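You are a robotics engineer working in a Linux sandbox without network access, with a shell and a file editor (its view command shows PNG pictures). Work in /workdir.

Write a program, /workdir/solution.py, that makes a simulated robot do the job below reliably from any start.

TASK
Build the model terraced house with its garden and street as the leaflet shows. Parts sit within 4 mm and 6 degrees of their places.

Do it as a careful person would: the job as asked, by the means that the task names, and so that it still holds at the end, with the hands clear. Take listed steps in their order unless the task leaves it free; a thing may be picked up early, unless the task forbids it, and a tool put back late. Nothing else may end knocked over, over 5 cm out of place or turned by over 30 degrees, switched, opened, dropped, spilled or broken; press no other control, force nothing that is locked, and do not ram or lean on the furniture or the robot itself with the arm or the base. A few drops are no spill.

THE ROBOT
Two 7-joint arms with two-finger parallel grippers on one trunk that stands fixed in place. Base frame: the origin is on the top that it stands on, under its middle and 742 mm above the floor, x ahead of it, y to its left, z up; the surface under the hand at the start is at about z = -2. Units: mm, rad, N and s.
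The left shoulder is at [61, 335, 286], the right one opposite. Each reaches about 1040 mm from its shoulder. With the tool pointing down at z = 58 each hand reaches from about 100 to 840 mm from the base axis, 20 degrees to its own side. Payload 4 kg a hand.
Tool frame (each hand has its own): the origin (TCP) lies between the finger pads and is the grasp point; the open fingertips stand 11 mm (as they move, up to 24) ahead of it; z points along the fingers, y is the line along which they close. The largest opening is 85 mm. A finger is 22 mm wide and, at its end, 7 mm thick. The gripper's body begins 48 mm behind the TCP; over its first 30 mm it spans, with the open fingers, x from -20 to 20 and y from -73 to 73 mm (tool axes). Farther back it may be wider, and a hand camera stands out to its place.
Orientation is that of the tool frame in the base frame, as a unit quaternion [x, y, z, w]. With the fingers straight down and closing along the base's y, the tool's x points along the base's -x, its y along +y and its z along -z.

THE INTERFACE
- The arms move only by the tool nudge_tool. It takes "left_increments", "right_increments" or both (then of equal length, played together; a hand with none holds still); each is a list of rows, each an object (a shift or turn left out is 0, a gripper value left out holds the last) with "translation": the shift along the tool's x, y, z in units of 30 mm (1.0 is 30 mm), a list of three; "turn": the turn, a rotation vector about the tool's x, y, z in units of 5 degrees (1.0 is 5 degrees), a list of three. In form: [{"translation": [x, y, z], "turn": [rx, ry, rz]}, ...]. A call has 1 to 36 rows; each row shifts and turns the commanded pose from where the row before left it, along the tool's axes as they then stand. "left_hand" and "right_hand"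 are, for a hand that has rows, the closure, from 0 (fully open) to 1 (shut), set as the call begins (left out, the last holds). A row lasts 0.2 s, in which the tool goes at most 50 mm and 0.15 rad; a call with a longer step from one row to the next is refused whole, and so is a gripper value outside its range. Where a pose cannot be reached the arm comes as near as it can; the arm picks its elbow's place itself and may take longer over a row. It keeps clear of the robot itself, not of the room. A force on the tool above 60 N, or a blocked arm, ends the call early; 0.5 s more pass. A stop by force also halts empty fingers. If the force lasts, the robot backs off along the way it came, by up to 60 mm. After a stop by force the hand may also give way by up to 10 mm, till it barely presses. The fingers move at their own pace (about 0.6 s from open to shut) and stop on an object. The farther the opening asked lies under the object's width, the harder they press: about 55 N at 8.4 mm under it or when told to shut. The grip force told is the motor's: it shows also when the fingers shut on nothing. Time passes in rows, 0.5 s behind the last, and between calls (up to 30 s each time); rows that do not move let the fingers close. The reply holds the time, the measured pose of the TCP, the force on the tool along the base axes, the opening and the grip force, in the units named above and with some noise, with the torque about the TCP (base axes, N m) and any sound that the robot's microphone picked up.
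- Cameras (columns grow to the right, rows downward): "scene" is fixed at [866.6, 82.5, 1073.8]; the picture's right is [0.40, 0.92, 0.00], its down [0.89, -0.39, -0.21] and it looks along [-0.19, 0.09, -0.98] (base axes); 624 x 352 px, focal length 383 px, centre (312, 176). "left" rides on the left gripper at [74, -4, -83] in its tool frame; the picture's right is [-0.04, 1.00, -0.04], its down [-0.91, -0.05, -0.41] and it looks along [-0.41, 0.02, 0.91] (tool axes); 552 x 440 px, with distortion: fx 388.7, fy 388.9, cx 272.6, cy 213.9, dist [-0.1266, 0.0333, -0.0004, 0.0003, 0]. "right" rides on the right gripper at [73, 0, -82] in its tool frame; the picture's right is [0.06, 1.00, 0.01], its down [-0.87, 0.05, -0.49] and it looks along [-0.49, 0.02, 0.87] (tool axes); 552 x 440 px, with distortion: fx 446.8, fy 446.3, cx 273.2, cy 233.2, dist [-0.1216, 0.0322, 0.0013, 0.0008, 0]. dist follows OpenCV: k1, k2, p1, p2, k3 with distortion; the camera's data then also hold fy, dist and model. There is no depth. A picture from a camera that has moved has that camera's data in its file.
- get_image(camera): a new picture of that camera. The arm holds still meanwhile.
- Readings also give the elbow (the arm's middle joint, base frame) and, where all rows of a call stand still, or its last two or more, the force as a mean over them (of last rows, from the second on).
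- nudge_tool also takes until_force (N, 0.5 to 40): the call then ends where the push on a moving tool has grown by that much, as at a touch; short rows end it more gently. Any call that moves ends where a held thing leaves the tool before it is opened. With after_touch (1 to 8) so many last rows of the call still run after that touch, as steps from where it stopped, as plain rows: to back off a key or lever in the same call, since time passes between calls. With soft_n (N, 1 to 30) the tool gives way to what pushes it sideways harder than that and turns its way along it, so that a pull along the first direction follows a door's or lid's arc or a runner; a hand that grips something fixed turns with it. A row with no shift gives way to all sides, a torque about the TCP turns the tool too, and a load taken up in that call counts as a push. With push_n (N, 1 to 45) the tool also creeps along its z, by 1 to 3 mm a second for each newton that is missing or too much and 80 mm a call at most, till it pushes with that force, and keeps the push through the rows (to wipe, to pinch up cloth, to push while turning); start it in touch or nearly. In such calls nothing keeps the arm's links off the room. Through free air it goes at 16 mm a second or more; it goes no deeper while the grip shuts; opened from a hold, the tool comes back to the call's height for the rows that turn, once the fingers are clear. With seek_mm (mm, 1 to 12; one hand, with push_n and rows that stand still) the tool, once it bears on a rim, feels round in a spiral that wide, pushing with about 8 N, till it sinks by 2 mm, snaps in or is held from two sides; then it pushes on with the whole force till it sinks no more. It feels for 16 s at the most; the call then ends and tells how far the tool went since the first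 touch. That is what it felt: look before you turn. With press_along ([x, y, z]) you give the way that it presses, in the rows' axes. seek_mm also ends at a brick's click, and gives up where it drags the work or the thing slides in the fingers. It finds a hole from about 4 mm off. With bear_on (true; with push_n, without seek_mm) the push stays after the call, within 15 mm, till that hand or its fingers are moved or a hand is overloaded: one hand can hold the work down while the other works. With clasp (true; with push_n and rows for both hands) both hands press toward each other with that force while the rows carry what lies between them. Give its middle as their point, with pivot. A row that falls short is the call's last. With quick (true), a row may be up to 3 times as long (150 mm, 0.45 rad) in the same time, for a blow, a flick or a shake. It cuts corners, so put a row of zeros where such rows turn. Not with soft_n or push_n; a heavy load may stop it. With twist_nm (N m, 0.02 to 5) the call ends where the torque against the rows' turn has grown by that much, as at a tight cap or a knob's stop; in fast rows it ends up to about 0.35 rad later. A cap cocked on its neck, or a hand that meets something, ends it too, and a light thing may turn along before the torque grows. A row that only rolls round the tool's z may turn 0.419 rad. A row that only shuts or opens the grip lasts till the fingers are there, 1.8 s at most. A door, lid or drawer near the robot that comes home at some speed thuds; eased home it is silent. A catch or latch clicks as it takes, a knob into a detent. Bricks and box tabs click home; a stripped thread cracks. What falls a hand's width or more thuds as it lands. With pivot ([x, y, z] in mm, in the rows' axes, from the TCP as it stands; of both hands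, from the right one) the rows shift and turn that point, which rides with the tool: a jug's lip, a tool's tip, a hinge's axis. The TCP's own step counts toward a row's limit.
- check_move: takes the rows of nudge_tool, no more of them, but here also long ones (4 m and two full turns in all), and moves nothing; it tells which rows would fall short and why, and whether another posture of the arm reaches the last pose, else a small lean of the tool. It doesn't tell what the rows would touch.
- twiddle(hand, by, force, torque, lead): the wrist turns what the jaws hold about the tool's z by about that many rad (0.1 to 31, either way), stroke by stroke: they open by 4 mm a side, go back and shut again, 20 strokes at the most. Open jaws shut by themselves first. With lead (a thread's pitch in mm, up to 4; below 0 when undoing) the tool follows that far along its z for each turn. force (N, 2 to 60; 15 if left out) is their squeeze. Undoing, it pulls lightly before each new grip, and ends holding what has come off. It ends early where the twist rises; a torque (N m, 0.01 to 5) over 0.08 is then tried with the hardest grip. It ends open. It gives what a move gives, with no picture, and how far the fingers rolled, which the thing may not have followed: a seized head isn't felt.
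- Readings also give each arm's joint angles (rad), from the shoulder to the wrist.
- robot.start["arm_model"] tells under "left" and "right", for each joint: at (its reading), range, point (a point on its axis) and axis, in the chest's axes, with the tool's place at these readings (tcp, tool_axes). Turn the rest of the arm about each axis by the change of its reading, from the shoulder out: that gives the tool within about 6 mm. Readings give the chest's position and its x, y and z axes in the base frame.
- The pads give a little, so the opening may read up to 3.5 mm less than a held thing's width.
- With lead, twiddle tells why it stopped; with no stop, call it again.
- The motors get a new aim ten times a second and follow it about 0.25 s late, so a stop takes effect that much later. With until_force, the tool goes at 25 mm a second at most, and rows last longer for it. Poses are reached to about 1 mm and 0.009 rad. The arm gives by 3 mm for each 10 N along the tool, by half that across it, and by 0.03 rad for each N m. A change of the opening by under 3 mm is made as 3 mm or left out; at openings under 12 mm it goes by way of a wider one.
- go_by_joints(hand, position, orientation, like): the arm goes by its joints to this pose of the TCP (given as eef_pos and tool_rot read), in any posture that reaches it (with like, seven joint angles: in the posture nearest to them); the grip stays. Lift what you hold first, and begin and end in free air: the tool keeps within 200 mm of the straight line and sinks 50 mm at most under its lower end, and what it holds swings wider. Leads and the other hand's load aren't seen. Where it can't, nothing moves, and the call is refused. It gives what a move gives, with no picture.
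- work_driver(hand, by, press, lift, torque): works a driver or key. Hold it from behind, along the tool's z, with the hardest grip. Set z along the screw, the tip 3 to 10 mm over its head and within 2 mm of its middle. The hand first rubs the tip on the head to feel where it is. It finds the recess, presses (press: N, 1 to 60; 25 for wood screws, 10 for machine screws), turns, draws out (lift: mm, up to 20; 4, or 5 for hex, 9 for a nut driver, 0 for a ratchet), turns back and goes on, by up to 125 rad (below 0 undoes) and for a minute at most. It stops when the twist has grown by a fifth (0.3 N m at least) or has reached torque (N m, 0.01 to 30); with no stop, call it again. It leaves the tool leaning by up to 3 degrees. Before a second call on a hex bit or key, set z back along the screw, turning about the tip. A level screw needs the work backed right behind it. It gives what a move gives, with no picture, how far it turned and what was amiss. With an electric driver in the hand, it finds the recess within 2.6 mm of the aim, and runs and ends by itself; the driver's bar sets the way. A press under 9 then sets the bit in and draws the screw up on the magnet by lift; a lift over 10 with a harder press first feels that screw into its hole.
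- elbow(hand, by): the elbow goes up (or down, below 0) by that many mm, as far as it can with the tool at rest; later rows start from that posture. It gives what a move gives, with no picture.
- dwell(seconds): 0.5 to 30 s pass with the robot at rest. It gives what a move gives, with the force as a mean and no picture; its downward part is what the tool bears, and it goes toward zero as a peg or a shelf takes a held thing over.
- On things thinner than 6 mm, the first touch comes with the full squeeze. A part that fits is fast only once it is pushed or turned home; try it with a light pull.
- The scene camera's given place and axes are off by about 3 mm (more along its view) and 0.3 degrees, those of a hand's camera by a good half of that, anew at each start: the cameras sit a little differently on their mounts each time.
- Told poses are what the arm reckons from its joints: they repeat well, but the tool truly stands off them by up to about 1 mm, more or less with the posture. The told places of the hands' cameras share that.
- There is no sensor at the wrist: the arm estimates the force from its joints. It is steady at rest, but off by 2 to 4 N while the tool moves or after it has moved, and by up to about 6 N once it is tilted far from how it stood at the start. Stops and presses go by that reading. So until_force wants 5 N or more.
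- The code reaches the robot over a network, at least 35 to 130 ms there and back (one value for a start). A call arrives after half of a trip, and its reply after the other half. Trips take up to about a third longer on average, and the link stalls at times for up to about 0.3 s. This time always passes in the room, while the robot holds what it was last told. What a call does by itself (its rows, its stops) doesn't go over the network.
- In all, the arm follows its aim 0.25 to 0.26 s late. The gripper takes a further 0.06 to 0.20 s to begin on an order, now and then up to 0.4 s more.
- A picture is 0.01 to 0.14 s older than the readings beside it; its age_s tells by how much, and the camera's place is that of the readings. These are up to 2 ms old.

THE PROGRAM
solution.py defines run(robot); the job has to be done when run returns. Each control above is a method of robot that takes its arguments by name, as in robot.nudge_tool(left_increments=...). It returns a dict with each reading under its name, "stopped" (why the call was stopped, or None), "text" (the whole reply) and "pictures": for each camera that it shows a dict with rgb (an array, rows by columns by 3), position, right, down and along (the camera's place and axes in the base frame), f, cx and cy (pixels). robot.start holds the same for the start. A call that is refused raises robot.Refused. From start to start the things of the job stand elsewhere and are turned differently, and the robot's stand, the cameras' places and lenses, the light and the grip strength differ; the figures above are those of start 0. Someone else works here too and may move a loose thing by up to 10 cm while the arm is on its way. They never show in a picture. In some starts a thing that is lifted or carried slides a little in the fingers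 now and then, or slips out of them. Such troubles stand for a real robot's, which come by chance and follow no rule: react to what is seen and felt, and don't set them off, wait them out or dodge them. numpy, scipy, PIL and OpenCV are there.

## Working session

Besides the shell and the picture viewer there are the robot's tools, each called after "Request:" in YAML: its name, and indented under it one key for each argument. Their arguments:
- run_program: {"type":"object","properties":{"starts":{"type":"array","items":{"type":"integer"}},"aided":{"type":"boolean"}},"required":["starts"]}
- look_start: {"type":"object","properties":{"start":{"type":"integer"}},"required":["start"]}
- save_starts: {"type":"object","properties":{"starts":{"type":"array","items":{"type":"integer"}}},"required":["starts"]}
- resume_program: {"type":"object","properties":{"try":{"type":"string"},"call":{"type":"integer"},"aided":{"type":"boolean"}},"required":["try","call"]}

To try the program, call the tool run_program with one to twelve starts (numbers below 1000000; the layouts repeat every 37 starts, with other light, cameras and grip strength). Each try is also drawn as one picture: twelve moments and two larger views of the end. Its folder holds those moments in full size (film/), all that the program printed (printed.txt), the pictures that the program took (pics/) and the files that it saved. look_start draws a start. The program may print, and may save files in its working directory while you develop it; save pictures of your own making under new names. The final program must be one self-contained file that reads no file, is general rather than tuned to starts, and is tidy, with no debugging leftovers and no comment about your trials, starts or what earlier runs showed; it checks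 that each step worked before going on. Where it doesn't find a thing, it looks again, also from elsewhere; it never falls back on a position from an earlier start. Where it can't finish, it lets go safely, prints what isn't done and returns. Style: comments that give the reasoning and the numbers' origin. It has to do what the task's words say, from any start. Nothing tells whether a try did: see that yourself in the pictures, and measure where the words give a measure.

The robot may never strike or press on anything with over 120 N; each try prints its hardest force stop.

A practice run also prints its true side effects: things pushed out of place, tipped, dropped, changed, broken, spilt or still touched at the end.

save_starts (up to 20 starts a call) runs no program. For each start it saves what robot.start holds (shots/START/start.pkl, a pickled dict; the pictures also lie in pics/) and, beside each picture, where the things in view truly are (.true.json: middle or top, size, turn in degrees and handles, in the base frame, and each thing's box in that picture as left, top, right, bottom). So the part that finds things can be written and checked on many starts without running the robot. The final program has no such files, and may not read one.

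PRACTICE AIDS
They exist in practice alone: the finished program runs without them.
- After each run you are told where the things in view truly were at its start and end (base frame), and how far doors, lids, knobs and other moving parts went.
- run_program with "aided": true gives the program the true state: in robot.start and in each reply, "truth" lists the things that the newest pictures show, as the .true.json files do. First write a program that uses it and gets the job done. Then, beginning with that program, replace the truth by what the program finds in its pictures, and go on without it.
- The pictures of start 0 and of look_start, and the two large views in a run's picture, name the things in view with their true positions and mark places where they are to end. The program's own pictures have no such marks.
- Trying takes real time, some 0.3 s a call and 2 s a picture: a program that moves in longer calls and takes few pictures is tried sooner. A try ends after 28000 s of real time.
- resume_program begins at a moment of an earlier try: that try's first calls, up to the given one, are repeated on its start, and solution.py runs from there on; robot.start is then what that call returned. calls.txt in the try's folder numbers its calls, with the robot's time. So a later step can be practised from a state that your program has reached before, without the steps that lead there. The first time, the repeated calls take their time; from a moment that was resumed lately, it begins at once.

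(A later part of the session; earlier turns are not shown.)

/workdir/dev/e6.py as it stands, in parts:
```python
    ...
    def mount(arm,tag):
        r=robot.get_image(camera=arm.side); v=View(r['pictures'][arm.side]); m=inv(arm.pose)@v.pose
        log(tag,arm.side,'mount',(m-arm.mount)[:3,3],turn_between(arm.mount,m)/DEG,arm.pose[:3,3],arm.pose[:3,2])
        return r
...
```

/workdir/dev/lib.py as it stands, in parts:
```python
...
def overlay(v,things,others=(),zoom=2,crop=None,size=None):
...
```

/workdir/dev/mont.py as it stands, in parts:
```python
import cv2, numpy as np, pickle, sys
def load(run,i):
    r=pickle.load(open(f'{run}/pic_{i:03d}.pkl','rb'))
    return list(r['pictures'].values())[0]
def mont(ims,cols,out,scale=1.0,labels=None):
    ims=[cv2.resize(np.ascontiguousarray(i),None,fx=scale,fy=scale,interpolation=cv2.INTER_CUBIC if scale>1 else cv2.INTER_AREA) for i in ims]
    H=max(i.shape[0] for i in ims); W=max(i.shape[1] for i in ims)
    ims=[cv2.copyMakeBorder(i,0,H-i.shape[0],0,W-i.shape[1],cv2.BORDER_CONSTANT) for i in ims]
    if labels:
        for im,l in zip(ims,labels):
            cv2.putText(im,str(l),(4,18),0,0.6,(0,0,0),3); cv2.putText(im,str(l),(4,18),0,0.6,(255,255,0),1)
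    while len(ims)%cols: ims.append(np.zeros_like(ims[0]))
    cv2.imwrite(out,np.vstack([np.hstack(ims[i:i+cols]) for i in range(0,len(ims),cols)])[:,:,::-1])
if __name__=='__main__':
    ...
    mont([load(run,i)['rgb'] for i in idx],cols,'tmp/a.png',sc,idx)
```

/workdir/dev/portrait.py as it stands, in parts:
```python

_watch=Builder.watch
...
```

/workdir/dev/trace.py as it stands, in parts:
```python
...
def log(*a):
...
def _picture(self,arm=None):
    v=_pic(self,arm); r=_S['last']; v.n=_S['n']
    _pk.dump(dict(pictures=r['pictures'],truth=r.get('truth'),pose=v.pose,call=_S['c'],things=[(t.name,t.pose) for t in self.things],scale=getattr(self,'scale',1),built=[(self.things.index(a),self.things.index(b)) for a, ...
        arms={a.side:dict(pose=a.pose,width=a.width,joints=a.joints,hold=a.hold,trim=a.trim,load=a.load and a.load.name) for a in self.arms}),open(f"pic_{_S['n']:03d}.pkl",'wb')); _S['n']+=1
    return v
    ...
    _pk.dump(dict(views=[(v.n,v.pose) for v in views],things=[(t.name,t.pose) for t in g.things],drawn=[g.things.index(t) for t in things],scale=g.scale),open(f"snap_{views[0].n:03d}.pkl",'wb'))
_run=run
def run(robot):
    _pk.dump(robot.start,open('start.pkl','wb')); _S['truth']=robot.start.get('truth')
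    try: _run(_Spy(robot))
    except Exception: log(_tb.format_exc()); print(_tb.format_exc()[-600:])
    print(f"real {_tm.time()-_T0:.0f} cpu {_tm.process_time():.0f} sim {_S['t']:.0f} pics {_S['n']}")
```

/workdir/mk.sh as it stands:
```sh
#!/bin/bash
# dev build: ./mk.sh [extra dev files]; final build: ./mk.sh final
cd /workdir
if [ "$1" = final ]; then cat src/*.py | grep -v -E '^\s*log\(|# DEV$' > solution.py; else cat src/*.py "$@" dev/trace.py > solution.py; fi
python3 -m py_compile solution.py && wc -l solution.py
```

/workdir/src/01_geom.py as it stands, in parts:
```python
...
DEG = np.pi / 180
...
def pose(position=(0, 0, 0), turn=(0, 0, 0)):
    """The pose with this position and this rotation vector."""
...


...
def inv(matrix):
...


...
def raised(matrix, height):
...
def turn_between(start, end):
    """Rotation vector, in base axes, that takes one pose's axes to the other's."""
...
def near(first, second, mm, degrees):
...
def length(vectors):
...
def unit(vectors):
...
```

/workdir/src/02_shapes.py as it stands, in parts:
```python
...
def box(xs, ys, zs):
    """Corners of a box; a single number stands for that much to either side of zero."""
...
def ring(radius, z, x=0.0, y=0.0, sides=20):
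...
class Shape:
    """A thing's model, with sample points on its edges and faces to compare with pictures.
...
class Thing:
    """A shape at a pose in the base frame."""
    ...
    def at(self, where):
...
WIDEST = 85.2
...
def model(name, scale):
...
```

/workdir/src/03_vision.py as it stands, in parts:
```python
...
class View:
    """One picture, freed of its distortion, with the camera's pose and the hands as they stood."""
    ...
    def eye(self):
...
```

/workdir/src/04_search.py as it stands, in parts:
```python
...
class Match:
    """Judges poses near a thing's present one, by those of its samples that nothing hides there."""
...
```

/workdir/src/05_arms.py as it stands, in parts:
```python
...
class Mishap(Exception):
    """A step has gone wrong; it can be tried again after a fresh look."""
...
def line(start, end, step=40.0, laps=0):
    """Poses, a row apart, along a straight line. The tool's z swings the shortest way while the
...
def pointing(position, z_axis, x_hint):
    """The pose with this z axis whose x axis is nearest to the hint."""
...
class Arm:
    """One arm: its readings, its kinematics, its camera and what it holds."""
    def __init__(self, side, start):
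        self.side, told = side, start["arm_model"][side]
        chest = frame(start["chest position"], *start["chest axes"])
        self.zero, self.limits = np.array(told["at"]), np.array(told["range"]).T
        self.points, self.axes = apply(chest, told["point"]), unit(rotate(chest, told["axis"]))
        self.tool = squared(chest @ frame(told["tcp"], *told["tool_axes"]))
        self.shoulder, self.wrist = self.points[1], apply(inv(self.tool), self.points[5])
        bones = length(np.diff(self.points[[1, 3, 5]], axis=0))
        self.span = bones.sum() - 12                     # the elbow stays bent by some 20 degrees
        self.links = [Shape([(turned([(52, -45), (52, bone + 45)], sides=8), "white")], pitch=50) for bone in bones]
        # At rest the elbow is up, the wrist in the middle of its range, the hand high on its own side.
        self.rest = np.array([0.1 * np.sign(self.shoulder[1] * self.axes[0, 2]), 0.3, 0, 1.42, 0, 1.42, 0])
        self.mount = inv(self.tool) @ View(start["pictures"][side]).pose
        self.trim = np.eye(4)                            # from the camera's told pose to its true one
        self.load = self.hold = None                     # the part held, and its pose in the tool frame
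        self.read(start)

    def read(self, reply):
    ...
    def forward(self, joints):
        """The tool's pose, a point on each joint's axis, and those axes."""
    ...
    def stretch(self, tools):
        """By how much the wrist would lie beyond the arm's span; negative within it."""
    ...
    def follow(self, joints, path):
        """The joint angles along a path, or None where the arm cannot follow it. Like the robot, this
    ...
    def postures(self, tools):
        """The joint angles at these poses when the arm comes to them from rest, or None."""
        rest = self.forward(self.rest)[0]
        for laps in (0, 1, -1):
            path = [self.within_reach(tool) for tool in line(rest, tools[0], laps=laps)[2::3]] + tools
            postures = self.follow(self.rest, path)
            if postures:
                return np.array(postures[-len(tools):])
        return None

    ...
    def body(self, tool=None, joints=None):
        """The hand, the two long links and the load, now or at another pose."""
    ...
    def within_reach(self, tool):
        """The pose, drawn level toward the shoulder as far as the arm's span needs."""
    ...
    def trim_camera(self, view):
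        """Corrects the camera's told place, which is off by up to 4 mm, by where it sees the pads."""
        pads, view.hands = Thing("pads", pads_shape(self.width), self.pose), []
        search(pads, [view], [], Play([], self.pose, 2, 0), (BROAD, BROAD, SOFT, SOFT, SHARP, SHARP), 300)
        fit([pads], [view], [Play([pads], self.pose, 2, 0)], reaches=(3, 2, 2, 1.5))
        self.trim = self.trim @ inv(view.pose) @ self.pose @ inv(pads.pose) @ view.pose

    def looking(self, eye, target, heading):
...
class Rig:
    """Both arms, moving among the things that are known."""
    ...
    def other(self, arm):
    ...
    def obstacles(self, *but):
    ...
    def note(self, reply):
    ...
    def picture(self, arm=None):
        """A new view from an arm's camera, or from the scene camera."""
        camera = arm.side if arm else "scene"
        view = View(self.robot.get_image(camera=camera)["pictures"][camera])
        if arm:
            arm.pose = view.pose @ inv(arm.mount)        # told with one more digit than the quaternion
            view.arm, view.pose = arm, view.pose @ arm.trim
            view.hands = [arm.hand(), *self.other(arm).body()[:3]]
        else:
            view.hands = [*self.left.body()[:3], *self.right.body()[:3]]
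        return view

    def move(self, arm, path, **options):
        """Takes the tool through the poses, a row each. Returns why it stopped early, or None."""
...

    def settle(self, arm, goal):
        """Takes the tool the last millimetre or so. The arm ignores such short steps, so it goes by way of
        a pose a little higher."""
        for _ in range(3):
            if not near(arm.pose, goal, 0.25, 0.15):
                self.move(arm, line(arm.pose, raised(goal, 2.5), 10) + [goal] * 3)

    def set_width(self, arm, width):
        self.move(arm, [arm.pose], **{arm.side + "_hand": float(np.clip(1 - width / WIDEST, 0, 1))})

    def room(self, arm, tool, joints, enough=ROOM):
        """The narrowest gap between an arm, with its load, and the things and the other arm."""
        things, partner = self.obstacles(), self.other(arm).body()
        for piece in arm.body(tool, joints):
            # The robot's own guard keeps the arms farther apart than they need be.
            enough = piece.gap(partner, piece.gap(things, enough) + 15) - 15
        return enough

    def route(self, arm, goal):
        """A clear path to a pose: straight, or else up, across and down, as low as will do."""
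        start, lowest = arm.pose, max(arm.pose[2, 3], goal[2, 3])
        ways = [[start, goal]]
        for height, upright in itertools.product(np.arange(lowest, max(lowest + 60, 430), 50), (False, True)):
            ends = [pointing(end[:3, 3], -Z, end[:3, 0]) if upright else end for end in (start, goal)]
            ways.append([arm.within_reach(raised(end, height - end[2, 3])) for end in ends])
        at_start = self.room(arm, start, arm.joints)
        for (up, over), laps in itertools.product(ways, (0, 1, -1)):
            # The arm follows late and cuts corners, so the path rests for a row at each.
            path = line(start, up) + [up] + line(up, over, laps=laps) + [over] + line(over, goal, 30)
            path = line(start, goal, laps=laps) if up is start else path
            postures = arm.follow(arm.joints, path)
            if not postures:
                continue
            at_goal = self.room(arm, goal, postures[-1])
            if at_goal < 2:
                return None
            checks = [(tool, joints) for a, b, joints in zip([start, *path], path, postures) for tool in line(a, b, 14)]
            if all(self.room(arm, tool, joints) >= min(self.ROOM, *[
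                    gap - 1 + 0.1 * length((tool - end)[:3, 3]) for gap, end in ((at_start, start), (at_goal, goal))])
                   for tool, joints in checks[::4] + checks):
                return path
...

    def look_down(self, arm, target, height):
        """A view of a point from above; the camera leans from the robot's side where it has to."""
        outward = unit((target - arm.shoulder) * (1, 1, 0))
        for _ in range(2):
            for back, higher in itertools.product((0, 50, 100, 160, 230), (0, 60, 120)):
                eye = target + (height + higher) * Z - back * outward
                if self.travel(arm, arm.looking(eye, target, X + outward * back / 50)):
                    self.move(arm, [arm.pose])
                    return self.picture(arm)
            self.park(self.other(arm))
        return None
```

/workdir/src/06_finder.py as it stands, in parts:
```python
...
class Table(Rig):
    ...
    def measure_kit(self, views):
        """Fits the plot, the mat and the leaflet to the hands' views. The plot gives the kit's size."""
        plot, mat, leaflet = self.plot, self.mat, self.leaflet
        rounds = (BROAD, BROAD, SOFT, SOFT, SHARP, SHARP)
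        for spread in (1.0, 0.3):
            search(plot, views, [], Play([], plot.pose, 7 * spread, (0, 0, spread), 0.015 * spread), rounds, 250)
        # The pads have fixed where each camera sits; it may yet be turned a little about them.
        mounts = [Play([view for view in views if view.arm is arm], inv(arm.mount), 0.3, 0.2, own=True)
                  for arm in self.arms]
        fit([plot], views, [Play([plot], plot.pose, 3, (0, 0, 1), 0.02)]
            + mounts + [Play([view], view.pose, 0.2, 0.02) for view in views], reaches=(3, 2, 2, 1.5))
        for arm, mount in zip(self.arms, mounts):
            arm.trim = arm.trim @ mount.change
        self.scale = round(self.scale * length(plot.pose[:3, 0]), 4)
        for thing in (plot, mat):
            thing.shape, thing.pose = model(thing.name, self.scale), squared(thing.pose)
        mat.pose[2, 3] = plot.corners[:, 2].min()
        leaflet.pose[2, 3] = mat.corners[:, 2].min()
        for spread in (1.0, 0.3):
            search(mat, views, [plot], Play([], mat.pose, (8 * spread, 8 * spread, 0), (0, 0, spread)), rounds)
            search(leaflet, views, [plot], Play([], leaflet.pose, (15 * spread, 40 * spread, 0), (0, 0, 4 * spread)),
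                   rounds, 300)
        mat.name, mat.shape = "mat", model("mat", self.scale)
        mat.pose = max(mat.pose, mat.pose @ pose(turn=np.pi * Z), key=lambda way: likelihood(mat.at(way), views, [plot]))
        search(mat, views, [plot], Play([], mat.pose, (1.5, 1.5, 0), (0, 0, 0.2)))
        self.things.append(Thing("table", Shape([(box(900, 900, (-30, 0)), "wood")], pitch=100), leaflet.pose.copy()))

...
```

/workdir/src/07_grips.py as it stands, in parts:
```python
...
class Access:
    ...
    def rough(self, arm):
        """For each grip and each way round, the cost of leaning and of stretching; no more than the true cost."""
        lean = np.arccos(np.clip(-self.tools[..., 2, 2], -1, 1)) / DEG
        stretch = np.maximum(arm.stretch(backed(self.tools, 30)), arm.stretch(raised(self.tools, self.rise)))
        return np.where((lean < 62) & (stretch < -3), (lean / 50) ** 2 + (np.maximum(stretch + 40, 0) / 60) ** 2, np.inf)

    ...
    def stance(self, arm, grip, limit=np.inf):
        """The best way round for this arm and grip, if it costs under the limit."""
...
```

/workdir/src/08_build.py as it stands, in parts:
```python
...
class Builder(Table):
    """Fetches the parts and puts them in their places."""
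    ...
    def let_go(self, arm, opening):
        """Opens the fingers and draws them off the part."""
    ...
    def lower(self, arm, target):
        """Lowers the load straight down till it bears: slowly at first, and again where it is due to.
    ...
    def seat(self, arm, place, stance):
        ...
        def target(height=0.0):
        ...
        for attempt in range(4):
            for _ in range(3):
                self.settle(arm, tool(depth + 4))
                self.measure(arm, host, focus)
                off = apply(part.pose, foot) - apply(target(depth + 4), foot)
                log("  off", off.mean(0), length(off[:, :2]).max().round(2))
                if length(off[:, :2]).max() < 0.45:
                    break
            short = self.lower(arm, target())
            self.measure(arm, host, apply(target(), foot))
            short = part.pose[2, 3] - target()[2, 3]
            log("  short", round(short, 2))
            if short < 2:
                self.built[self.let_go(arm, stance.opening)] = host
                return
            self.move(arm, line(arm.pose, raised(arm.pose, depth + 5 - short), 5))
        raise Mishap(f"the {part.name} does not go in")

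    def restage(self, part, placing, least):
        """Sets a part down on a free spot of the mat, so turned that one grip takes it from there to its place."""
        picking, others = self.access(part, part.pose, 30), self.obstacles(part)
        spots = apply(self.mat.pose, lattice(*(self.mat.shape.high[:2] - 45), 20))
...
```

```bash
cd /workdir && python3 - <<'EOF'
import re
def sub(f,a,b,n=1):
    s=open(f).read(); assert s.count(a)>=1,(f,a); open(f,'w').write(s.replace(a,b) if n==0 else s.replace(a,b,n))
f='src/05_arms.py'
sub(f,'''        self.mount = inv(self.tool) @ View(start["pictures"][side]).pose
        self.trim = np.eye(4)                            # from the camera's told pose to its true one
''','''        self.home = self.forward(self.rest)[0]
        self.mount = inv(self.tool) @ View(start["pictures"][side]).pose
''')
sub(f,"np.array([0.1 * np.sign(","np.array([0.3 * np.sign(")
sub(f,'''        rest = self.forward(self.rest)[0]
        for laps in (0, 1, -1):
            path = [self.within_reach(tool) for tool in line(rest, tools[0], laps=laps)[2::3]] + tools''','''        for laps in (0, 1, -1):
            path = [self.within_reach(tool) for tool in line(self.home, tools[0], laps=laps)[2::3]] + tools''')
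sub(f,"        self.trim = self.trim @ inv(view.pose) @ self.pose @ inv(pads.pose) @ view.pose\n","        self.mount = inv(pads.pose) @ view.pose\n")
sub(f,'''            arm.pose = view.pose @ inv(arm.mount)        # told with one more digit than the quaternion
            view.arm, view.pose = arm, view.pose @ arm.trim
''','''            view.arm, view.pose = arm, arm.pose @ arm.mount
''')
s=open(f).read()
a=s.index('    def settle(self'); b=s.index('    def look_down(')
s=s[:a]+'''    def settle(self, arm, goal):
        """Takes the tool the last few millimetres. The arm ignores steps of under one, so it goes by way of
        a pose a little higher. It lands with some scatter, so later misses are only partly made up for."""
        for share in (1, 1, 0.5, 0.5):
            if near(arm.pose, raised(goal, 0.5 * (arm.pose - goal)[2, 3]), 0.25, 0.15):
                return
            turn = turn_between(arm.pose, goal)          # readings are rounded to 0.1 degree
            end = pose(turn=turn * (length(turn) > 0.15 * DEG)) @ arm.pose
            end[:3, 3] = (arm.pose + share * (goal - arm.pose))[:3, 3]
            self.move(arm, line(arm.pose, raised(end, 2.5), 8) + [end] * 2)

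    def set_width(self, arm, width):
        self.move(arm, [arm.pose], **{arm.side + "_hand": float(np.clip(1 - width / WIDEST, 0, 1))})

    def room(self, arm, tool, joints):
        """The narrowest gap, up to ROOM, between an arm, with its load, and the things and the other arm."""
        things, partner, gap = self.obstacles(), self.other(arm).body(), self.ROOM
        for piece in arm.body(tool, joints):
            # The robot's own guard keeps the arms farther apart than they need be.
            gap = piece.gap(partner, piece.gap(things, gap) + 15) - 15
        return gap

    def way_out(self, arm, tool, joints):
        """The nearest pose with room all round that a straight line reaches without closing in on anything."""
        here = self.room(arm, tool, joints)
        ways = [Z, -tool[:3, 2], *unit(ring(1, 1, sides=8)[1:]), *unit(ring(1, 0.3, sides=8)[1:])]
        for distance, way in itertools.product((0, 15, 30, 55, 90, 140, 200), ways):
            out = pose(distance * way) @ tool
            if (arm.stretch(out) < 0 and self.room(arm, out, joints) >= self.ROOM
                    and all(self.room(arm, step, joints) > min(here, 4) - 0.7 for step in line(tool, out, 7))):
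                return out
        return None

    def route(self, arm, goal):
        """A clear path to a pose: slowly out of and into tight spots and, in between, straight or else up,
        across and down, as low as will do."""
        arrival = arm.postures([goal])
        if arrival is None or self.room(arm, goal, arrival[0]) < 1:
            return None
        first, last = self.way_out(arm, arm.pose, arm.joints), self.way_out(arm, goal, arrival[0])
        if first is None or last is None:
            return None
        ways, lowest = [[first, last]], max(first[2, 3], last[2, 3])
        for height, upright in itertools.product(np.arange(lowest, max(lowest + 60, 430), 50), (False, True)):
            ends = [pointing(end[:3, 3], -Z, end[:3, 0]) if upright else end for end in (first, last)]
            ways.append([arm.within_reach(raised(end, height - end[2, 3])) for end in ends])

        def leg(start, end, step=40, laps=0):
            # The arm follows late and cuts corners, so the path rests for a row at each.
            return line(start, end, step, laps) + [end] if laps or not near(start, end, 0.1, 0.1) else []

        for (up, over), laps in itertools.product(ways, (0, 1, -1)):
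            out, across = leg(arm.pose, first, 12), [first] + leg(first, up) + leg(up, over, laps=laps) + leg(over, last, 30)
            path = out + across + leg(last, goal, 10)
            postures = arm.follow(arm.joints, path)
            if postures:
                checks = [(tool, joints) for a, b, joints in zip(across, across[1:], postures[len(out) + 1:])
                          for tool in line(a, b, 14)]
                if all(self.room(arm, tool, joints) > self.ROOM - 2 for tool, joints in checks[::4] + checks):
                    return path
        return None

    def travel(self, arm, goal):
        """Takes the tool to a pose by a clear path. Says whether it got there."""
        path = self.route(arm, goal)
        if not path:
            return False
        # Rows are steps from the pose as read, so errors add up: the last stretch starts from a new reading.
        far = max([0] + [i for i, tool in enumerate(path[:-1]) if tool is path[i - 1]])
        return not any(self.move(arm, part) for part in (path[:far + 1], path[far + 1:])) and near(arm.pose, goal, 4, 2)

    def straighten(self, arm):
        """Goes to the rest posture by the joints, out of whatever posture the arm is in."""
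        self.note(self.robot.go_by_joints(hand=arm.side, position=arm.home[:3, 3].tolist(), like=arm.rest.tolist(),
                                          orientation=Rotation.from_matrix(arm.home[:3, :3]).as_quat().tolist()))

    def park(self, arm):
        """Takes an arm to rest. Its elbow wanders over many moves, and is put back here."""
        parked = near(arm.pose, arm.home, 10, 3) or self.travel(arm, arm.home)
        if parked and np.abs(arm.joints - arm.rest).max() > 0.3:
            self.straighten(arm)
        return parked

    def go(self, arm, goal):
        """Takes the tool to a pose; where there is no way, first the other arm goes to rest, then this one."""
        if not (self.travel(arm, goal) or self.park(self.other(arm)) and self.travel(arm, goal)
                or self.park(arm) and self.travel(arm, goal)):
            dump(self, "route", arm=arm.side, goal=goal)  # DEV
            raise Mishap(f"there is no clear way for the {arm.side} arm")

'''+s[b:]
open(f,'w').write(s)
sub('src/06_finder.py',"arm.trim = arm.trim @ mount.change","arm.mount = arm.mount @ mount.change")
sub('src/07_grips.py','''        return np.where((lean < 62) & (stretch < -3), (lean / 50) ** 2 + (np.maximum(stretch + 40, 0) / 60) ** 2, np.inf)''',
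'''        across = np.maximum(-self.tools[..., 1, 3] * np.sign(arm.shoulder[1]), 0)
        return np.where((lean < 62) & (stretch < -3),
                        (lean / 50) ** 2 + (np.maximum(stretch + 40, 0) / 60) ** 2 + (across / 300) ** 4, np.inf)''')
sub('src/07_grips.py',"the cost of leaning and of stretching; no more than the true cost.","the cost of leaning, stretching and reaching to the other arm's side.")
sub('dev/trace.py','trim=a.trim','mount=a.mount')
s=open('dev/trace.py').read()
s=s.replace("_run=run\n",'''def state(g):
    return dict(things=[(t.name,t.pose) for t in g.things],scale=g.scale,built=[(g.things.index(a),g.things.index(b)) for a,b in g.built.items()],missing=g.missing,
        arms={a.side:dict(pose=a.pose,width=a.width,joints=a.joints,hold=a.hold,mount=a.mount,load=a.load and g.things.index(a.load)) for a in g.arms})
def dump(g,tag,**k): _pk.dump(dict(**state(g),**k),open(f"{tag}_{_S['c']}.pkl",'wb'))
_run=run
''')
a=s.index("    _pk.dump(dict(pictures="); b=s.index("    return v\n")
s=s[:a]+'''    _pk.dump(dict(pictures=r['pictures'],truth=r.get('truth'),pose=v.pose,call=_S['c'],**state(self)),open(f"pic_{_S['n']:03d}.pkl",'wb')); _S['n']+=1\n'''+s[b:]
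open('dev/trace.py','w').write(s)
open('dev/lib.py','a').write('''
def restore(g,d):
    g.scale=d['scale']
    g.things=[Thing(n,Shape([(box(900, 900, (-30, 0)), "wood")], pitch=100) if n=='table' else model(n,1.0 if n=='leaflet' else g.scale),p) for n,p in d['things']]
    if len(g.things)>2: g.plot,g.mat,g.leaflet=g.things[:3]
    g.built={g.things[a]:g.things[b] for a,b in d['built']}; g.missing=list(d['missing'])
    for a in g.arms:
        k=d['arms'][a.side]; a.pose,a.width,a.joints,a.hold,a.mount=k['pose'],k['width'],k['joints'],k['hold'],k['mount']; a.load=k['load'] and g.things[k['load']]
class Run:
    def __init__(s,run):
        s.dir=glob.glob(f'/workdir/runs/{run}')[0]; s.start=pickle.load(open(s.dir+'/start.pkl','rb')); s.g=Builder(s)
    def get_image(s,camera): return s.d
    def load(s,name):
        s.d=pickle.load(open(f'{s.dir}/{name}.pkl','rb')); restore(s.g,s.d); return s.d
    def view(s,i):
        d=s.load(f'pic_{i:03d}'); cam=list(d['pictures'])[0]
        v=Rig.picture(s.g,getattr(s.g,cam,None)); v.camera=cam; v.truth=d['truth']; v.n=i
        return v
def snap(*a,**k): pass
dump=snap
''')
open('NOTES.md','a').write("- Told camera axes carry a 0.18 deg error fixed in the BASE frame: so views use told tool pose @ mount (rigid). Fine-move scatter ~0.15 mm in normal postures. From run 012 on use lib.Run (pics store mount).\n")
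EOF
cat > dev/ed.py <<'EOF'
def sub(f,a,b,n=1):
    s=open(f).read(); assert s.count(a)>=1,(f,a); open(f,'w').write(s.replace(a,b) if n==0 else s.replace(a,b,n))
def cut(f,a,b,new):
    s=open(f).read(); i=s.index(a); j=s.index(b,i) if b else len(s); open(f,'w').write(s[:i]+new+s[j:])
EOF
python3 - <<'EOF'
import sys; sys.path.insert(0,'/workdir/dev')
from ed import *
f='/workdir/src/08_build.py'
cut(f,"            short = self.lower(arm, target())\n","            if short < 2:",'''            short = self.lower(arm, target())
            while 2 < short < depth - 3:
                short, before = self.lower(arm, target()), short
                if short > before - 1.5:
                    break
            views = self.picture(arm), self.picture(self.other(arm))
            heights = np.arange(-3, short + 8, 0.5)
            merits = Match(part.at(target(max(short - 3, 0))), views, self.obstacles())(np.array([target(height) for height in heights]))
            log("  short", round(short, 2), heights[merits.argmax()], merits.max().round(2), views[0].n)
            short = min(short, heights[merits.argmax()])
            part.pose = target(short)  # DEV
            snap(self, views, [part, host])  # DEV
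''')
sub(f,"                self.built[self.let_go(arm, stance.opening)] = host\n","                self.built[self.let_go(arm, stance.opening)], part.pose = host, target()\n")
sub(f,"if short < 2:","if short < 2.5 or part.name == 'roof':")
EOF
./mk.sh dev/portrait.py
```

```text
1864 solution.py
```

Request:
run_program:
  starts: [37,38,40]
  aided: true

```text
start 37: the program ran to its end; ended at 223 s after 150 calls; force stops 0; side effects: model side1 is still touched; picture: runs/012_start37/film.png
truly, at the start (base frame, mm): model house plot middle [550.0, 170.0, 77.0], turned 92.0 degrees; yard wall middle [582.0, -46.0, 38.0], turned -83.0 degrees; front door wall middle [542.0, -31.0, 38.0], turned 104.0 degrees; two window wall middle [455.0, -53.0, 38.0], turned -88.0 degrees; two window wall middle [670.0, -47.0, 38.0], turned 92.0 degrees; plain brick wall middle [602.0, -196.0, 38.0], turned -88.0 degrees; plain brick wall middle [674.0, -194.0, 38.0], turned 91.0 degrees; plain brick wall middle [459.0, -208.0, 38.0], turned -90.0 degrees; plain brick wall middle [509.0, -196.0, 38.0], turned -93.0 degrees; bay window middle [652.0, 384.0, 29.0], turned -177.0 degrees; bay roof middle [600.0, 341.0, 12.0], turned -134.0 degrees; slate roof middle [443.0, 411.0, 49.0], turned 76.0 degrees; chimney stack middle [651.0, 515.0, 18.0], turned -149.0 degrees; chimney pot middle [635.0, -127.0, 16.0], turned 169.0 degrees; chimney pot middle [720.0, 243.0, 16.0], turned -144.0 degrees; tiled path middle [706.0, 531.0, 11.0], turned 171.0 degrees
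truly, at the end (base frame, mm): model house plot middle [550.0, 170.0, 77.0], turned 92.0 degrees; yard wall middle [582.0, -46.0, 38.0], turned -83.0 degrees; front door wall middle [542.0, -31.0, 38.0], turned 104.0 degrees; two window wall middle [455.0, -53.0, 38.0], turned -88.0 degrees; two window wall middle [670.0, -47.0, 38.0], turned 92.0 degrees; plain brick wall middle [511.0, 99.0, 197.0], turned 1.0 degrees; plain brick wall middle [674.0, -194.0, 38.0], turned 91.0 degrees; plain brick wall middle [459.0, -208.0, 38.0], turned -90.0 degrees; plain brick wall middle [508.0, 238.0, 50.0], turned 2.0 degrees; bay window middle [652.0, 384.0, 29.0], turned -177.0 degrees; bay roof middle [600.0, 341.0, 12.0], turned -134.0 degrees; slate roof middle [443.0, 411.0, 49.0], turned 76.0 degrees; chimney stack middle [651.0, 515.0, 18.0], turned -149.0 degrees; tiled path middle [706.0, 531.0, 11.0], turned 171.0 degrees; garden railing middle [678.0, 326.0, 22.0], turned 147.0 degrees; garden railing middle [702.0, 466.0, 22.0], turned 129.0 degrees
Traceback (most recent call last):
  File "solution.py", line 1862, in run
    try: _run(_Spy(robot))
         ~~~~^^^^^^^^^^^^^
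  File "solution.py", line 1814, in run
    Builder(robot).build()
    ~~~~~~~~~~~~~~~~~~~~^^
  File "solution.py", line 1805, in build
    self.seat(arm, place, stance)
    ~~~~~~~~~^^^^^^^^^^^^^^^^^^^^
  File "solution.py", line 1721, in seat
    raise Mishap(f"the other hand cannot get a view of the {part.name}")
<run_path>.Mishap: the other hand cannot get a view of the plain wall

real 281 cpu 65 sim 223 pics 37

start 38: the program ran to its end; ended at 310 s after 253 calls; force stops 0; side effects: model door is still touched; picture: runs/012_start38/film.png
truly, at the start (base frame, mm): model house plot middle [507.0, 91.0, 66.0], turned 99.0 degrees; yard wall middle [521.0, -133.0, 30.0], turned -104.0 degrees; front door wall middle [471.0, -132.0, 30.0], turned 85.0 degrees; two window wall middle [385.0, -143.0, 30.0], turned -92.0 degrees; two window wall middle [592.0, -130.0, 30.0], turned 73.0 degrees; plain brick wall middle [507.0, -277.0, 30.0], turned -110.0 degrees; plain brick wall middle [578.0, -284.0, 30.0], turned 90.0 degrees; plain brick wall middle [404.0, -274.0, 30.0], turned -97.0 degrees; plain brick wall middle [485.0, -256.0, 30.0], turned -106.0 degrees; bay window middle [632.0, 256.0, 21.0], turned -75.0 degrees; bay roof middle [582.0, 316.0, 4.0], turned 75.0 degrees; slate roof middle [393.0, 324.0, 39.0], turned -148.0 degrees; chimney stack middle [516.0, 361.0, 11.0], turned -59.0 degrees; chimney pot middle [507.0, -54.0, 8.0], turned 32.0 degrees; chimney pot middle [662.0, 33.0, 8.0], turned -74.0 degrees; tiled path middle [649.0, 525.0, -3.0], turned -179.0 degrees
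truly, at the end (base frame, mm): model house plot middle [508.0, 92.0, 66.0], turned 99.0 degrees; yard wall middle [521.0, -133.0, 30.0], turned -104.0 degrees; front door wall middle [518.0, 92.0, 168.0], turned 100.0 degrees; two window wall middle [385.0, -143.0, 30.0], turned -92.0 degrees; two window wall middle [592.0, -130.0, 30.0], turned 73.0 degrees; plain brick wall middle [507.0, -277.0, 30.0], turned -110.0 degrees; plain brick wall middle [460.0, 150.0, 41.0], turned -171.0 degrees; plain brick wall middle [482.0, 21.0, 41.0], turned 9.0 degrees; plain brick wall middle [485.0, -256.0, 30.0], turned -106.0 degrees; bay window middle [632.0, 256.0, 21.0], turned -75.0 degrees; bay roof middle [582.0, 316.0, 4.0], turned 75.0 degrees; slate roof middle [393.0, 324.0, 39.0], turned -148.0 degrees; chimney pot middle [662.0, 33.0, 8.0], turned -74.0 degrees; tiled path middle [649.0, 525.0, -3.0], turned -179.0 degrees; garden railing middle [679.0, 241.0, 14.0], turned -70.0 degrees; garden railing middle [639.0, 339.0, 14.0], turned 69.0 degrees
Traceback (most recent call last):
  File "solution.py", line 1862, in run
    try: _run(_Spy(robot))
         ~~~~^^^^^^^^^^^^^
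  File "solution.py", line 1814, in run
    Builder(robot).build()
    ~~~~~~~~~~~~~~~~~~~~^^
  File "solution.py", line 1805, in build
    self.seat(arm, place, stance)
    ~~~~~~~~~^^^^^^^^^^^^^^^^^^^^
  File "solution.py", line 1747, in seat
    raise Mishap(f"the {part.name} does not go in")
<run_path>.Mishap: the door wall does not go in

real 383 cpu 41 sim 310 pics 71

start 40: the program ran to its end; ended at 207 s after 172 calls; force stops 0; side effects: model side2 is still touched; picture: runs/012_start40/film.png
truly, at the start (base frame, mm): model house plot middle [565.0, 85.0, 71.0], turned 89.0 degrees; yard wall middle [451.0, -131.0, 34.0], turned -87.0 degrees; front door wall middle [589.0, -126.0, 34.0], turned 92.0 degrees; two window wall middle [671.0, -132.0, 34.0], turned -90.0 degrees; two window wall middle [532.0, -133.0, 34.0], turned -90.0 degrees; plain brick wall middle [586.0, -263.0, 34.0], turned -104.0 degrees; plain brick wall middle [672.0, -274.0, 34.0], turned -90.0 degrees; plain brick wall middle [437.0, -268.0, 34.0], turned -82.0 degrees; plain brick wall middle [520.0, -287.0, 34.0], turned -78.0 degrees; bay window middle [711.0, 147.0, 24.0], turned -68.0 degrees; bay roof middle [696.0, 309.0, 8.0], turned -119.0 degrees; slate roof middle [499.0, 316.0, 44.0], turned 132.0 degrees; chimney stack middle [607.0, 400.0, 14.0], turned -121.0 degrees; chimney pot middle [561.0, -78.0, 11.0], turned 70.0 degrees; chimney pot middle [617.0, 247.0, 11.0], turned -109.0 degrees; tiled path middle [609.0, 480.0, 7.0], turned -15.0 degrees
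truly, at the end (base frame, mm): model house plot middle [565.0, 84.0, 71.0], turned 89.0 degrees; yard wall middle [451.0, -131.0, 34.0], turned -87.0 degrees; front door wall middle [589.0, -126.0, 34.0], turned 92.0 degrees; two window wall middle [671.0, -132.0, 34.0], turned -90.0 degrees; two window wall middle [532.0, -133.0, 34.0], turned -90.0 degrees; plain brick wall middle [586.0, -263.0, 34.0], turned -104.0 degrees; plain brick wall middle [527.0, 152.0, 177.0], turned 178.0 degrees; plain brick wall middle [437.0, -268.0, 34.0], turned -82.0 degrees; plain brick wall middle [520.0, -287.0, 34.0], turned -78.0 degrees; bay window middle [711.0, 147.0, 24.0], turned -68.0 degrees; bay roof middle [696.0, 309.0, 8.0], turned -119.0 degrees; slate roof middle [499.0, 316.0, 44.0], turned 132.0 degrees; chimney stack middle [607.0, 400.0, 14.0], turned -121.0 degrees; chimney pot middle [561.0, -78.0, 11.0], turned 70.0 degrees; chimney pot middle [617.0, 247.0, 11.0], turned -109.0 degrees; garden railing middle [696.0, 397.0, 17.0], turned 93.0 degrees
Traceback (most recent call last):
  File "solution.py", line 1862, in run
    try: _run(_Spy(robot))
         ~~~~^^^^^^^^^^^^^
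  File "solution.py", line 1814, in run
    Builder(robot).build()
    ~~~~~~~~~~~~~~~~~~~~^^
  File "solution.py", line 1805, in build
    self.seat(arm, place, stance)
    ~~~~~~~~~^^^^^^^^^^^^^^^^^^^^
  File "solution.py", line 1747, in seat
    raise Mishap(f"the {part.name} does not go in")
<run_path>.Mishap: the plain wall does not go in

real 246 cpu 34 sim 207 pics 49
```

```bash
cd /workdir && cat > lg.sh <<'EOF'
#!/bin/bash
# ./lg.sh RUN [from-pattern]: compact log
sed -n "/${2:-==}/,\$p" /workdir/runs/$1/log.txt | sed '/Traceback/,$d' | tr -s ' ' | sed 's/\[ /[/g; s/ \]/]/g; s/ [0-9]*s\]/]/' | cut -c1-200
EOF
chmod +x lg.sh; sed -i 's/print(_tb.format_exc()\[-600:\])/print(_tb.format_exc()[-90:])/' dev/trace.py; ./lg.sh 012_start40 | head -40; ./lg.sh 012_start38 | grep -v measure | head -60
```

```text
[87] == plain wall 0
[91] review plain wall 1.0 1.08 [0. 0. 0.] 21
[91] plan right [672.95 -274.91 34.46] w 4 tip [-1.07 0. 43.56] cost 0.01 0.14 z [0.09 -0. -1.]
[96] hover 22 0.91 [0.08 -2.87 0.] [-0. 0. 0.13]
[99] shut 3.6 3.8 [0.25 0.18 -0.43]
[105] watch 1.78 [120.53 208.77 97.4]
[108] measure 23 part [1.59 -0.03 -0.11] [0.2 -0.07 0.53] host [-1.2 -0.85 -0.2] -0.07 side [-0.48 -1.06 0.81] m [0.5 0.59 0.5 0.43]
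[114] measure 25 part [0.28 0.19 -0.06] [0.1 -0.06 0.16] host [-0.12 -0.02 -0.24] -0.1 side [-0.53 -1.13 0.5] m [0.42 0.59 0.48 0.43]
[114] off [0.02 -0.55 0.17] 0.58
[120] measure 27 part [-0.1 0.18 0.12] [0.07 0. 0.17] host [0.04 -0. -0.01] 0.13 side [-0.66 -1.24 0.47] m [0.43 0.59 0.48 0.42]
[120] off [0.24 0.53 -0.21] 0.72
[126] measure 29 part [0.06 0.13 -0.23] [0.06 -0.22 0.16] host [-0.18 0.15 -0.06] 0.01 side [-0.91 -1.15 0.35] m [0.46 0.59 0.5 0.43]
[126] off [-0.69 -0.37 0.] 0.78
[127] lower 131.0 left 125.4 [2.7 2.3 2.] [0.5 0.8]
[129] short 125.44 124.5 0.44 31
[136] measure 33 part [0.12 0.12 0.12] [0.08 0.13 0.01] host [0.2 -0.13 0.16] 0.0 side [-0.65 -1.15 0.56] m [0.42 0.59 0.48 0.43]
[136] off [0.03 0.09 0.26] 0.09
[137] lower 131.3 left 125.6 [-1.3 0.4 1.6] [-0.5 0.6]
[139] short 125.61 124.5 0.34 35
[146] measure 37 part [-0. 0.03 -0.1] [0.04 -0.13 0.07] host [0.02 0.05 -0.01] 0.02 side [-0.7 -1.25 0.44] m [0.41 0.59 0.49 0.43]
[146] off [-0.07 0.37 -0.23] 0.42
[147] lower 130.8 left 125.4 [-1.3 -0.5 0.5] [-0.4 0.]
[149] short 125.4 124.5 0.46 39
[156] measure 41 part [-0. 0.12 0.12] [0.05 0.03 0.08] host [-0.57 -0.53 0.14] -0.17 side [-1.04 -1.34 0.6] m [0.4 0.59 0.49 0.43]
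[156] off [0.8 0.82 -0.06] 1.32
[162] measure 43 part [0.02 -0.04 0.13] [-0.07 0.02 0.05] host [0.18 0.22 -0.06] -0.02 side [-0.79 -1.05 0.56] m [0.37 0.58 0.5 0.43]
[162] off [0.18 -0.61 0.12] 0.72
[168] measure 45 part [0.08 0.04 0.02] [-0.05 -0. 0.08] host [0.05 -0.08 -0.06] 0.04 side [-0.79 -1.18 0.5] m [0.34 0.58 0.5 0.43]
[168] off [-0.33 1.21 0.71] 1.39
[169] lower 131.8 left 125.7 [0.3 -0.2 1.4] [0. -0.3]
[171] short 125.66 124.5 0.32 47
[172] MISHAP the plain wall does not go in
[87] == plain wall 0
[91] review plain wall 1.0 1.15 [0. 0. 0.] 21
[91] plan right [578.84 -284.71 29.77] w 4 tip [0. 0. 40.94] cost 0.0 0.06 z [0. 0. -1.]
[96] hover 22 1.15 [0.35 0.11 0.] [0. 0. 0.05]
[99] shut 3.5 3.8 [0.01 -0.19 -0.92]
[104] watch 2.01 [-148.35 256.95 119.87]
[113] off [-0.96 -0.29 -0.18] 1.01
[119] off [-0.58 0.22 0.2] 0.67
[125] off [0.33 -0.1 -0.18] 0.54
[127] lower 127.6 left 0.7 [0.4 0.9 3.3] [-0.5 0.2]
[129] short 0.67 3.0 0.34 31
[131] == plain wall 0
[135] review plain wall 1.0 1.08 [-0.07 0.41 0.49] 33
[135] plan right [404.14 -274.32 29.77] w 4 tip [0. 0. 40.94] cost 0.01 0.0 z [0. 0. -1.]
[140] hover 34 1.15 [0.52 0.28 0.] [0. 0. 0.08]
[143] shut 3.5 3.8 [0.03 0.14 -0.22]
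[148] watch 2.01 [-76.79 286.59 119.87]
[157] off [0.27 -0.09 0.18] 0.53
[163] off [0.8 0.5 0.36] 1.07
[169] off [0.07 0.13 0.68] 0.17
[171] lower 128.4 left 1.3 [-1.6 -0.6 2.] [1.3 0.6]
[173] short 1.33 1.5 0.33 43
[175] == door wall 0
[179] review door wall 1.0 1.05 [0.09 0.78 0.32] 45
[179] plan right [471.05 -132.22 29.77] w 4 tip [-1.79 -0. 50.87] cost 0.01 0.35 z [-0.01 0.09 -1.]
[184] hover 46 1.1 [0.2 -0.2 0.] [0. 0. 0.07]
[187] shut 3.5 3.8 [-0.03 -0.48 0.04]
[192] watch 2.38 [76.79 286.59 119.87]
[201] off [-1.53 7.54 3.74] 7.72
[207] off [1.77 -7.18 -3.42] 7.46
[213] off [0.31 -0.68 0.27] 0.83
[214] lower 128.0 left 122.5 [0.3 0.6 0.7] [-0.8 0.2]
[216] short 122.53 123.0 0.2 55
[223] off [-0.18 -0.06 0.32] 0.27
[224] lower 128.1 left 122.1 [-0.1 -1.4 0.4] [-0.5 -0.4]
[226] short 122.09 123.0 0.25 59
[233] off [-0.15 0.4 -0.51] 0.43
[234] lower 127.2 left 122.1 [-0.2 -0.8 1.4] [-0.3 -0.9]
[236] short 122.13 123.5 0.4 63
[243] off [0.44 0.16 0.46] 0.53
[249] off [-0.14 -0.29 -0.2] 0.39
[250] lower 127.6 left 122.1 [0.8 0.3 1.2] [-0.5 0.5]
[252] short 122.06 123.0 0.32 69
[253] MISHAP the door wall does not go in
```

```bash
cd /workdir && cat > dev/sn.py <<'EOF'
# python3 dev/sn.py RUN [-r radius] idx...  : overlay of the fitted things at a measure
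from lib import *
args=sys.argv[2:]; R=None
if args[0]=='-r': R=float(args[1]); args=args[2:]
r=Run(sys.argv[1]); ims=[]
for i in map(int,args):
    s=pickle.load(open(f'{r.dir}/snap_{i:03d}.pkl','rb'))
    for n,p in s['views']:
        v=r.view(n); v.pose=p
        for t,(_,q) in zip(r.g.things,s['things']): t.pose=q
        T=[r.g.things[k] for k in s['drawn']]
        c=Thing('c',Shape([(box(R,R,R),'wood')]),T[0].pose) if R else Thing('c',Shape([(T[0].shape.corners*(1.25,1,1.2)-(0,0,20),'wood')]),T[0].pose)
        ims.append(overlay(v,T,r.g.things,crop=c,size=600))
mont(ims,2,'/workdir/tmp/a.png')
EOF
python3 dev/sn.py 012_start40 33 35; sed -n '/^1[0-2][0-9] /p' runs/012_start40/moves.txt | cut -c1-130
```

```text
100 136.2 nudge r 8 {} [673.0, -281.3, 101.8] F [-0.5, 0.5, -1.0] w 3.6 38.2 q [ 0.15  0.9   0.26  1.13 -0.33  1.14 -1.41]  
101 137.2 nudge r 1 {} [673.0, -281.4, 101.4] F [-0.4, 0.6, -1.1] w 3.6 38.3 q [ 0.15  0.91  0.26  1.13 -0.33  1.14 -1.41]  
102 145.0 nudge r 36 {} [537.3, 115.0, 225.5] F [1.5, -0.2, 0.9] w 3.6 38.3 q [ 0.59  0.92 -0.55  0.78  0.5   1.48  1.74]  
103 146.4 nudge r 4 {} [525.2, 152.5, 226.0] F [2.5, 0.1, 0.1] w 3.6 38.8 q [ 0.67  0.99 -0.6   0.63  0.56  1.56  2.12]  
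104 147.5 nudge l 1 {} [476.0, 457.4, 331.3] F [1.7, 0.1, -0.4] w 85.3 0.1 q [-0.3   0.3   0.    1.42  0.    1.42  0.  ]  
105 150.1 nudge l 10 {} [601.0, 256.0, 229.9] F [1.0, -0.8, 2.5] w 85.3 0.0 q [-0.17  0.95  0.01  0.84 -0.59  1.81 -0.99]  
106 150.8 nudge l 1 {} [600.9, 256.4, 230.3] F [0.9, -0.4, 2.0] w 85.3 0.0 q [-0.17  0.95  0.01  0.85 -0.59  1.81 -0.99]  
109 152.9 nudge r 4 {} [522.5, 151.3, 211.7] F [0.6, 0.5, 0.2] w 3.6 38.6 q [ 0.67  0.99 -0.59  0.68  0.56  1.52  2.1 ]  
110 154.0 nudge r 3 {} [522.7, 152.6, 211.6] F [0.9, 0.1, 0.2] w 3.6 38.8 q [ 0.67  0.99 -0.59  0.67  0.56  1.53  2.09]  
111 155.2 nudge r 3 {} [522.2, 151.3, 210.8] F [1.5, -0.2, 0.7] w 3.6 38.3 q [ 0.67  0.99 -0.59  0.68  0.56  1.52  2.09]  
112 156.3 nudge r 3 {} [522.2, 151.0, 211.6] F [1.4, -0.3, -0.7] w 3.6 39.0 q [ 0.67  0.99 -0.59  0.68  0.56  1.52  2.09]  
115 158.1 nudge r 3 {} [522.3, 152.0, 211.2] F [0.0, 0.5, -0.2] w 3.6 38.0 q [ 0.67  0.99 -0.59  0.68  0.56  1.52  2.09]  
116 159.3 nudge r 3 {} [522.5, 151.2, 212.3] F [0.9, 0.1, -0.6] w 3.6 38.5 q [ 0.67  0.99 -0.59  0.68  0.56  1.52  2.08]  
117 160.4 nudge r 3 {} [522.2, 151.9, 210.9] F [0.8, -0.1, 0.6] w 3.6 38.2 q [ 0.67  0.99 -0.59  0.68  0.56  1.52  2.09]  
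118 161.6 nudge r 3 {} [522.4, 151.8, 211.1] F [0.3, 0.6, 0.5] w 3.6 38.6 q [ 0.67  0.99 -0.59  0.68  0.56  1.52  2.09]  
121 163.4 nudge r 3 {} [522.6, 151.7, 211.4] F [2.1, 0.8, 0.4] w 3.6 38.3 q [ 0.67  0.99 -0.59  0.68  0.56  1.52  2.08]  
122 164.6 nudge r 3 {} [522.1, 151.2, 211.9] F [-0.5, 1.2, 0.7] w 3.6 38.5 q [ 0.67  0.99 -0.59  0.68  0.56  1.52  2.09]  
123 165.7 nudge r 3 {} [522.0, 151.3, 211.0] F [0.4, 1.3, 0.4] w 3.6 38.7 q [ 0.67  0.99 -0.59  0.69  0.56  1.52  2.09]  
124 166.8 nudge r 3 {} [521.5, 151.2, 211.5] F [-0.9, -0.7, -0.6] w 3.6 38.4 q [ 0.67  0.99 -0.59  0.68  0.56  1.53  2.09]  
127 169.7 nudge r 36 {'until_force': 6} [522.0, 152.0, 205.9] F [1.8, 1.6, 1.4] w 4.1 38.4 q [ 0.67  0.99 -0.59  0.68  0.56  1.52 
```

View /workdir/tmp/a.png

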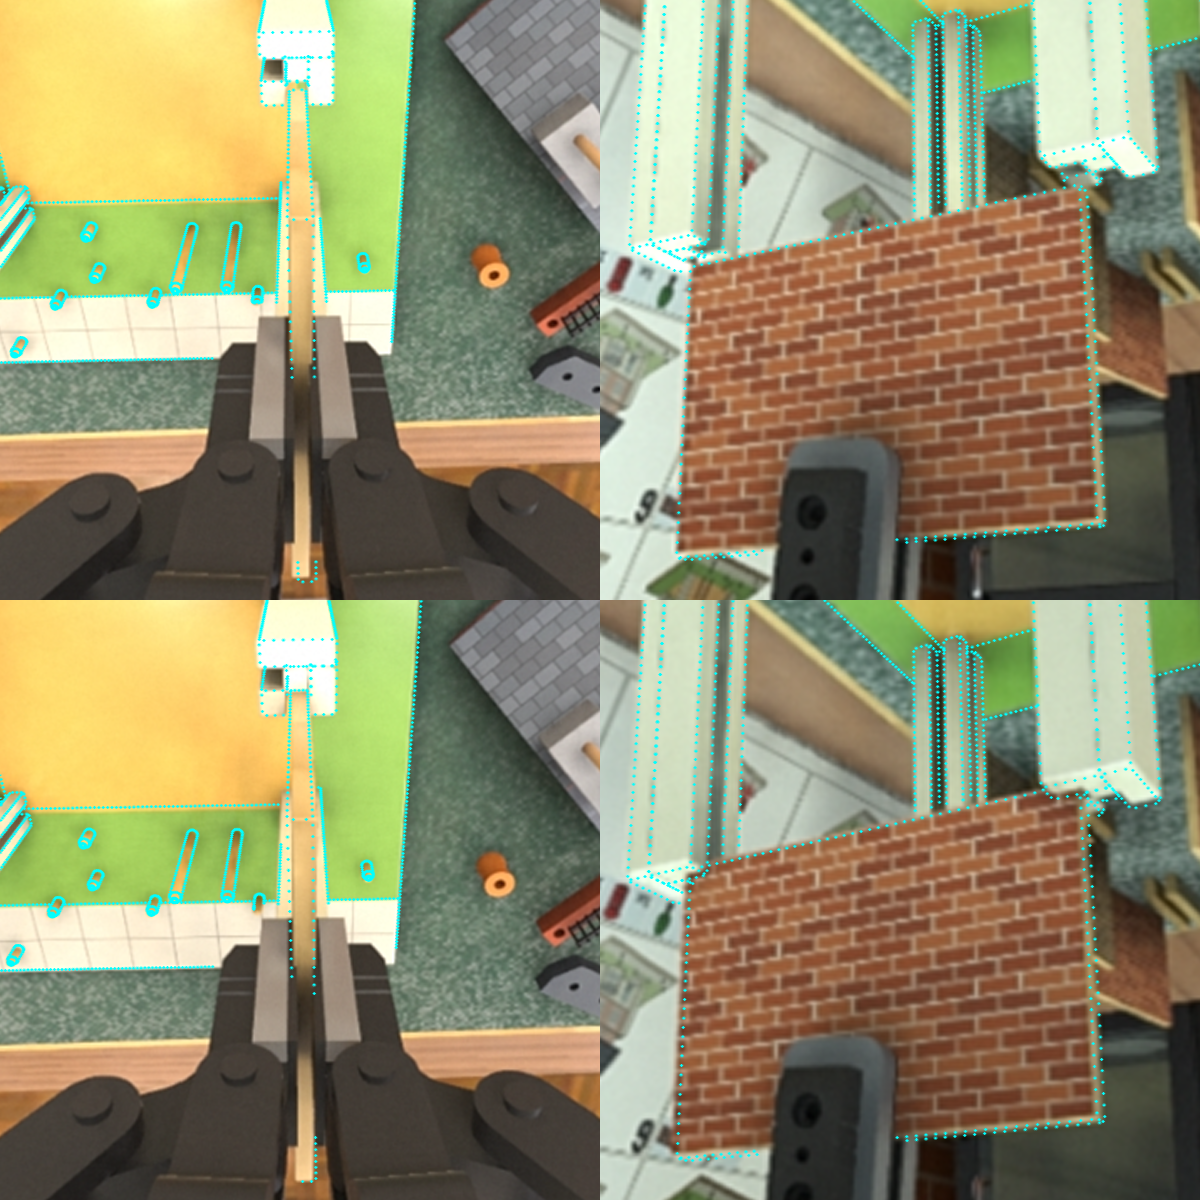

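```bash
cd /workdir && cat > dev/e6.py <<'EOF'

def run(robot):
    class A: pass
    arm=A(); arm.side='right'; Arm.read(arm,robot.start)
    def call(steps,tag,**o):
        rows=[]
        for s in steps:
            s=np.r_[s,0,0,0][:6]; new=pose(S['c'][:3,3]+s[:3])@pose(turn=s[3:]*DEG)@pose(-S['c'][:3,3])@S['c']; st=inv(S['c'])@new; S['c']=new
            rows.append({"translation":(st[:3,3]/30).tolist(),"turn":(turn_between(np.eye(4),st)/(5*DEG)).tolist()})
        r=robot.nudge_tool(right_increments=rows,**o); Arm.read(arm,r)
        E.setdefault(tag,[]).append(np.r_[(arm.pose-S['c'])[:3,3],turn_between(S['c'],arm.pose)/DEG])
    E={}; S={'c':arm.pose.copy()}; O=np.zeros(3); rg=np.random.default_rng(0)
    def j(s=.3): return np.r_[rg.normal(size=2)*s,0]
    call([5*Z]*8,'up')
    for i in range(10): call([2.5*Z,-2.5*Z,O],'dither')
    for i in range(10): call([2.5*Z+j(),-2.5*Z,O],'dither+j')
    for i in range(8): call([2.5*Z+j(),-2.5*Z]+[O]*8,'dither+j+still')
    for i in range(8): call([6*Z+j()]+[-2*Z]*3,'6,-2x3')
    for i in range(8): call([6*Z+j()]+[-1*Z]*6,'6,-1x6')
    for i in range(8): call([8*Z+j(),-8*Z],'8,-8')
    for i in range(8): call([np.r_[j(),0,0,1.5],np.r_[O,0,0,-1.5]],'roll')
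    for i in range(12): call([-2.5*Z],'down2.5')
    for i in range(12): call([1.2*Z],'up1.2')
    for i in range(12): call([-1.2*Z],'down1.2')
    for k,e in E.items(): log(k,'mean',np.mean(e,0),'sd',np.std(e,0),'\n    y',np.array(e)[:,1].round(1))
EOF
./mk.sh dev/e6.py
```

```text
1874 solution.py
```

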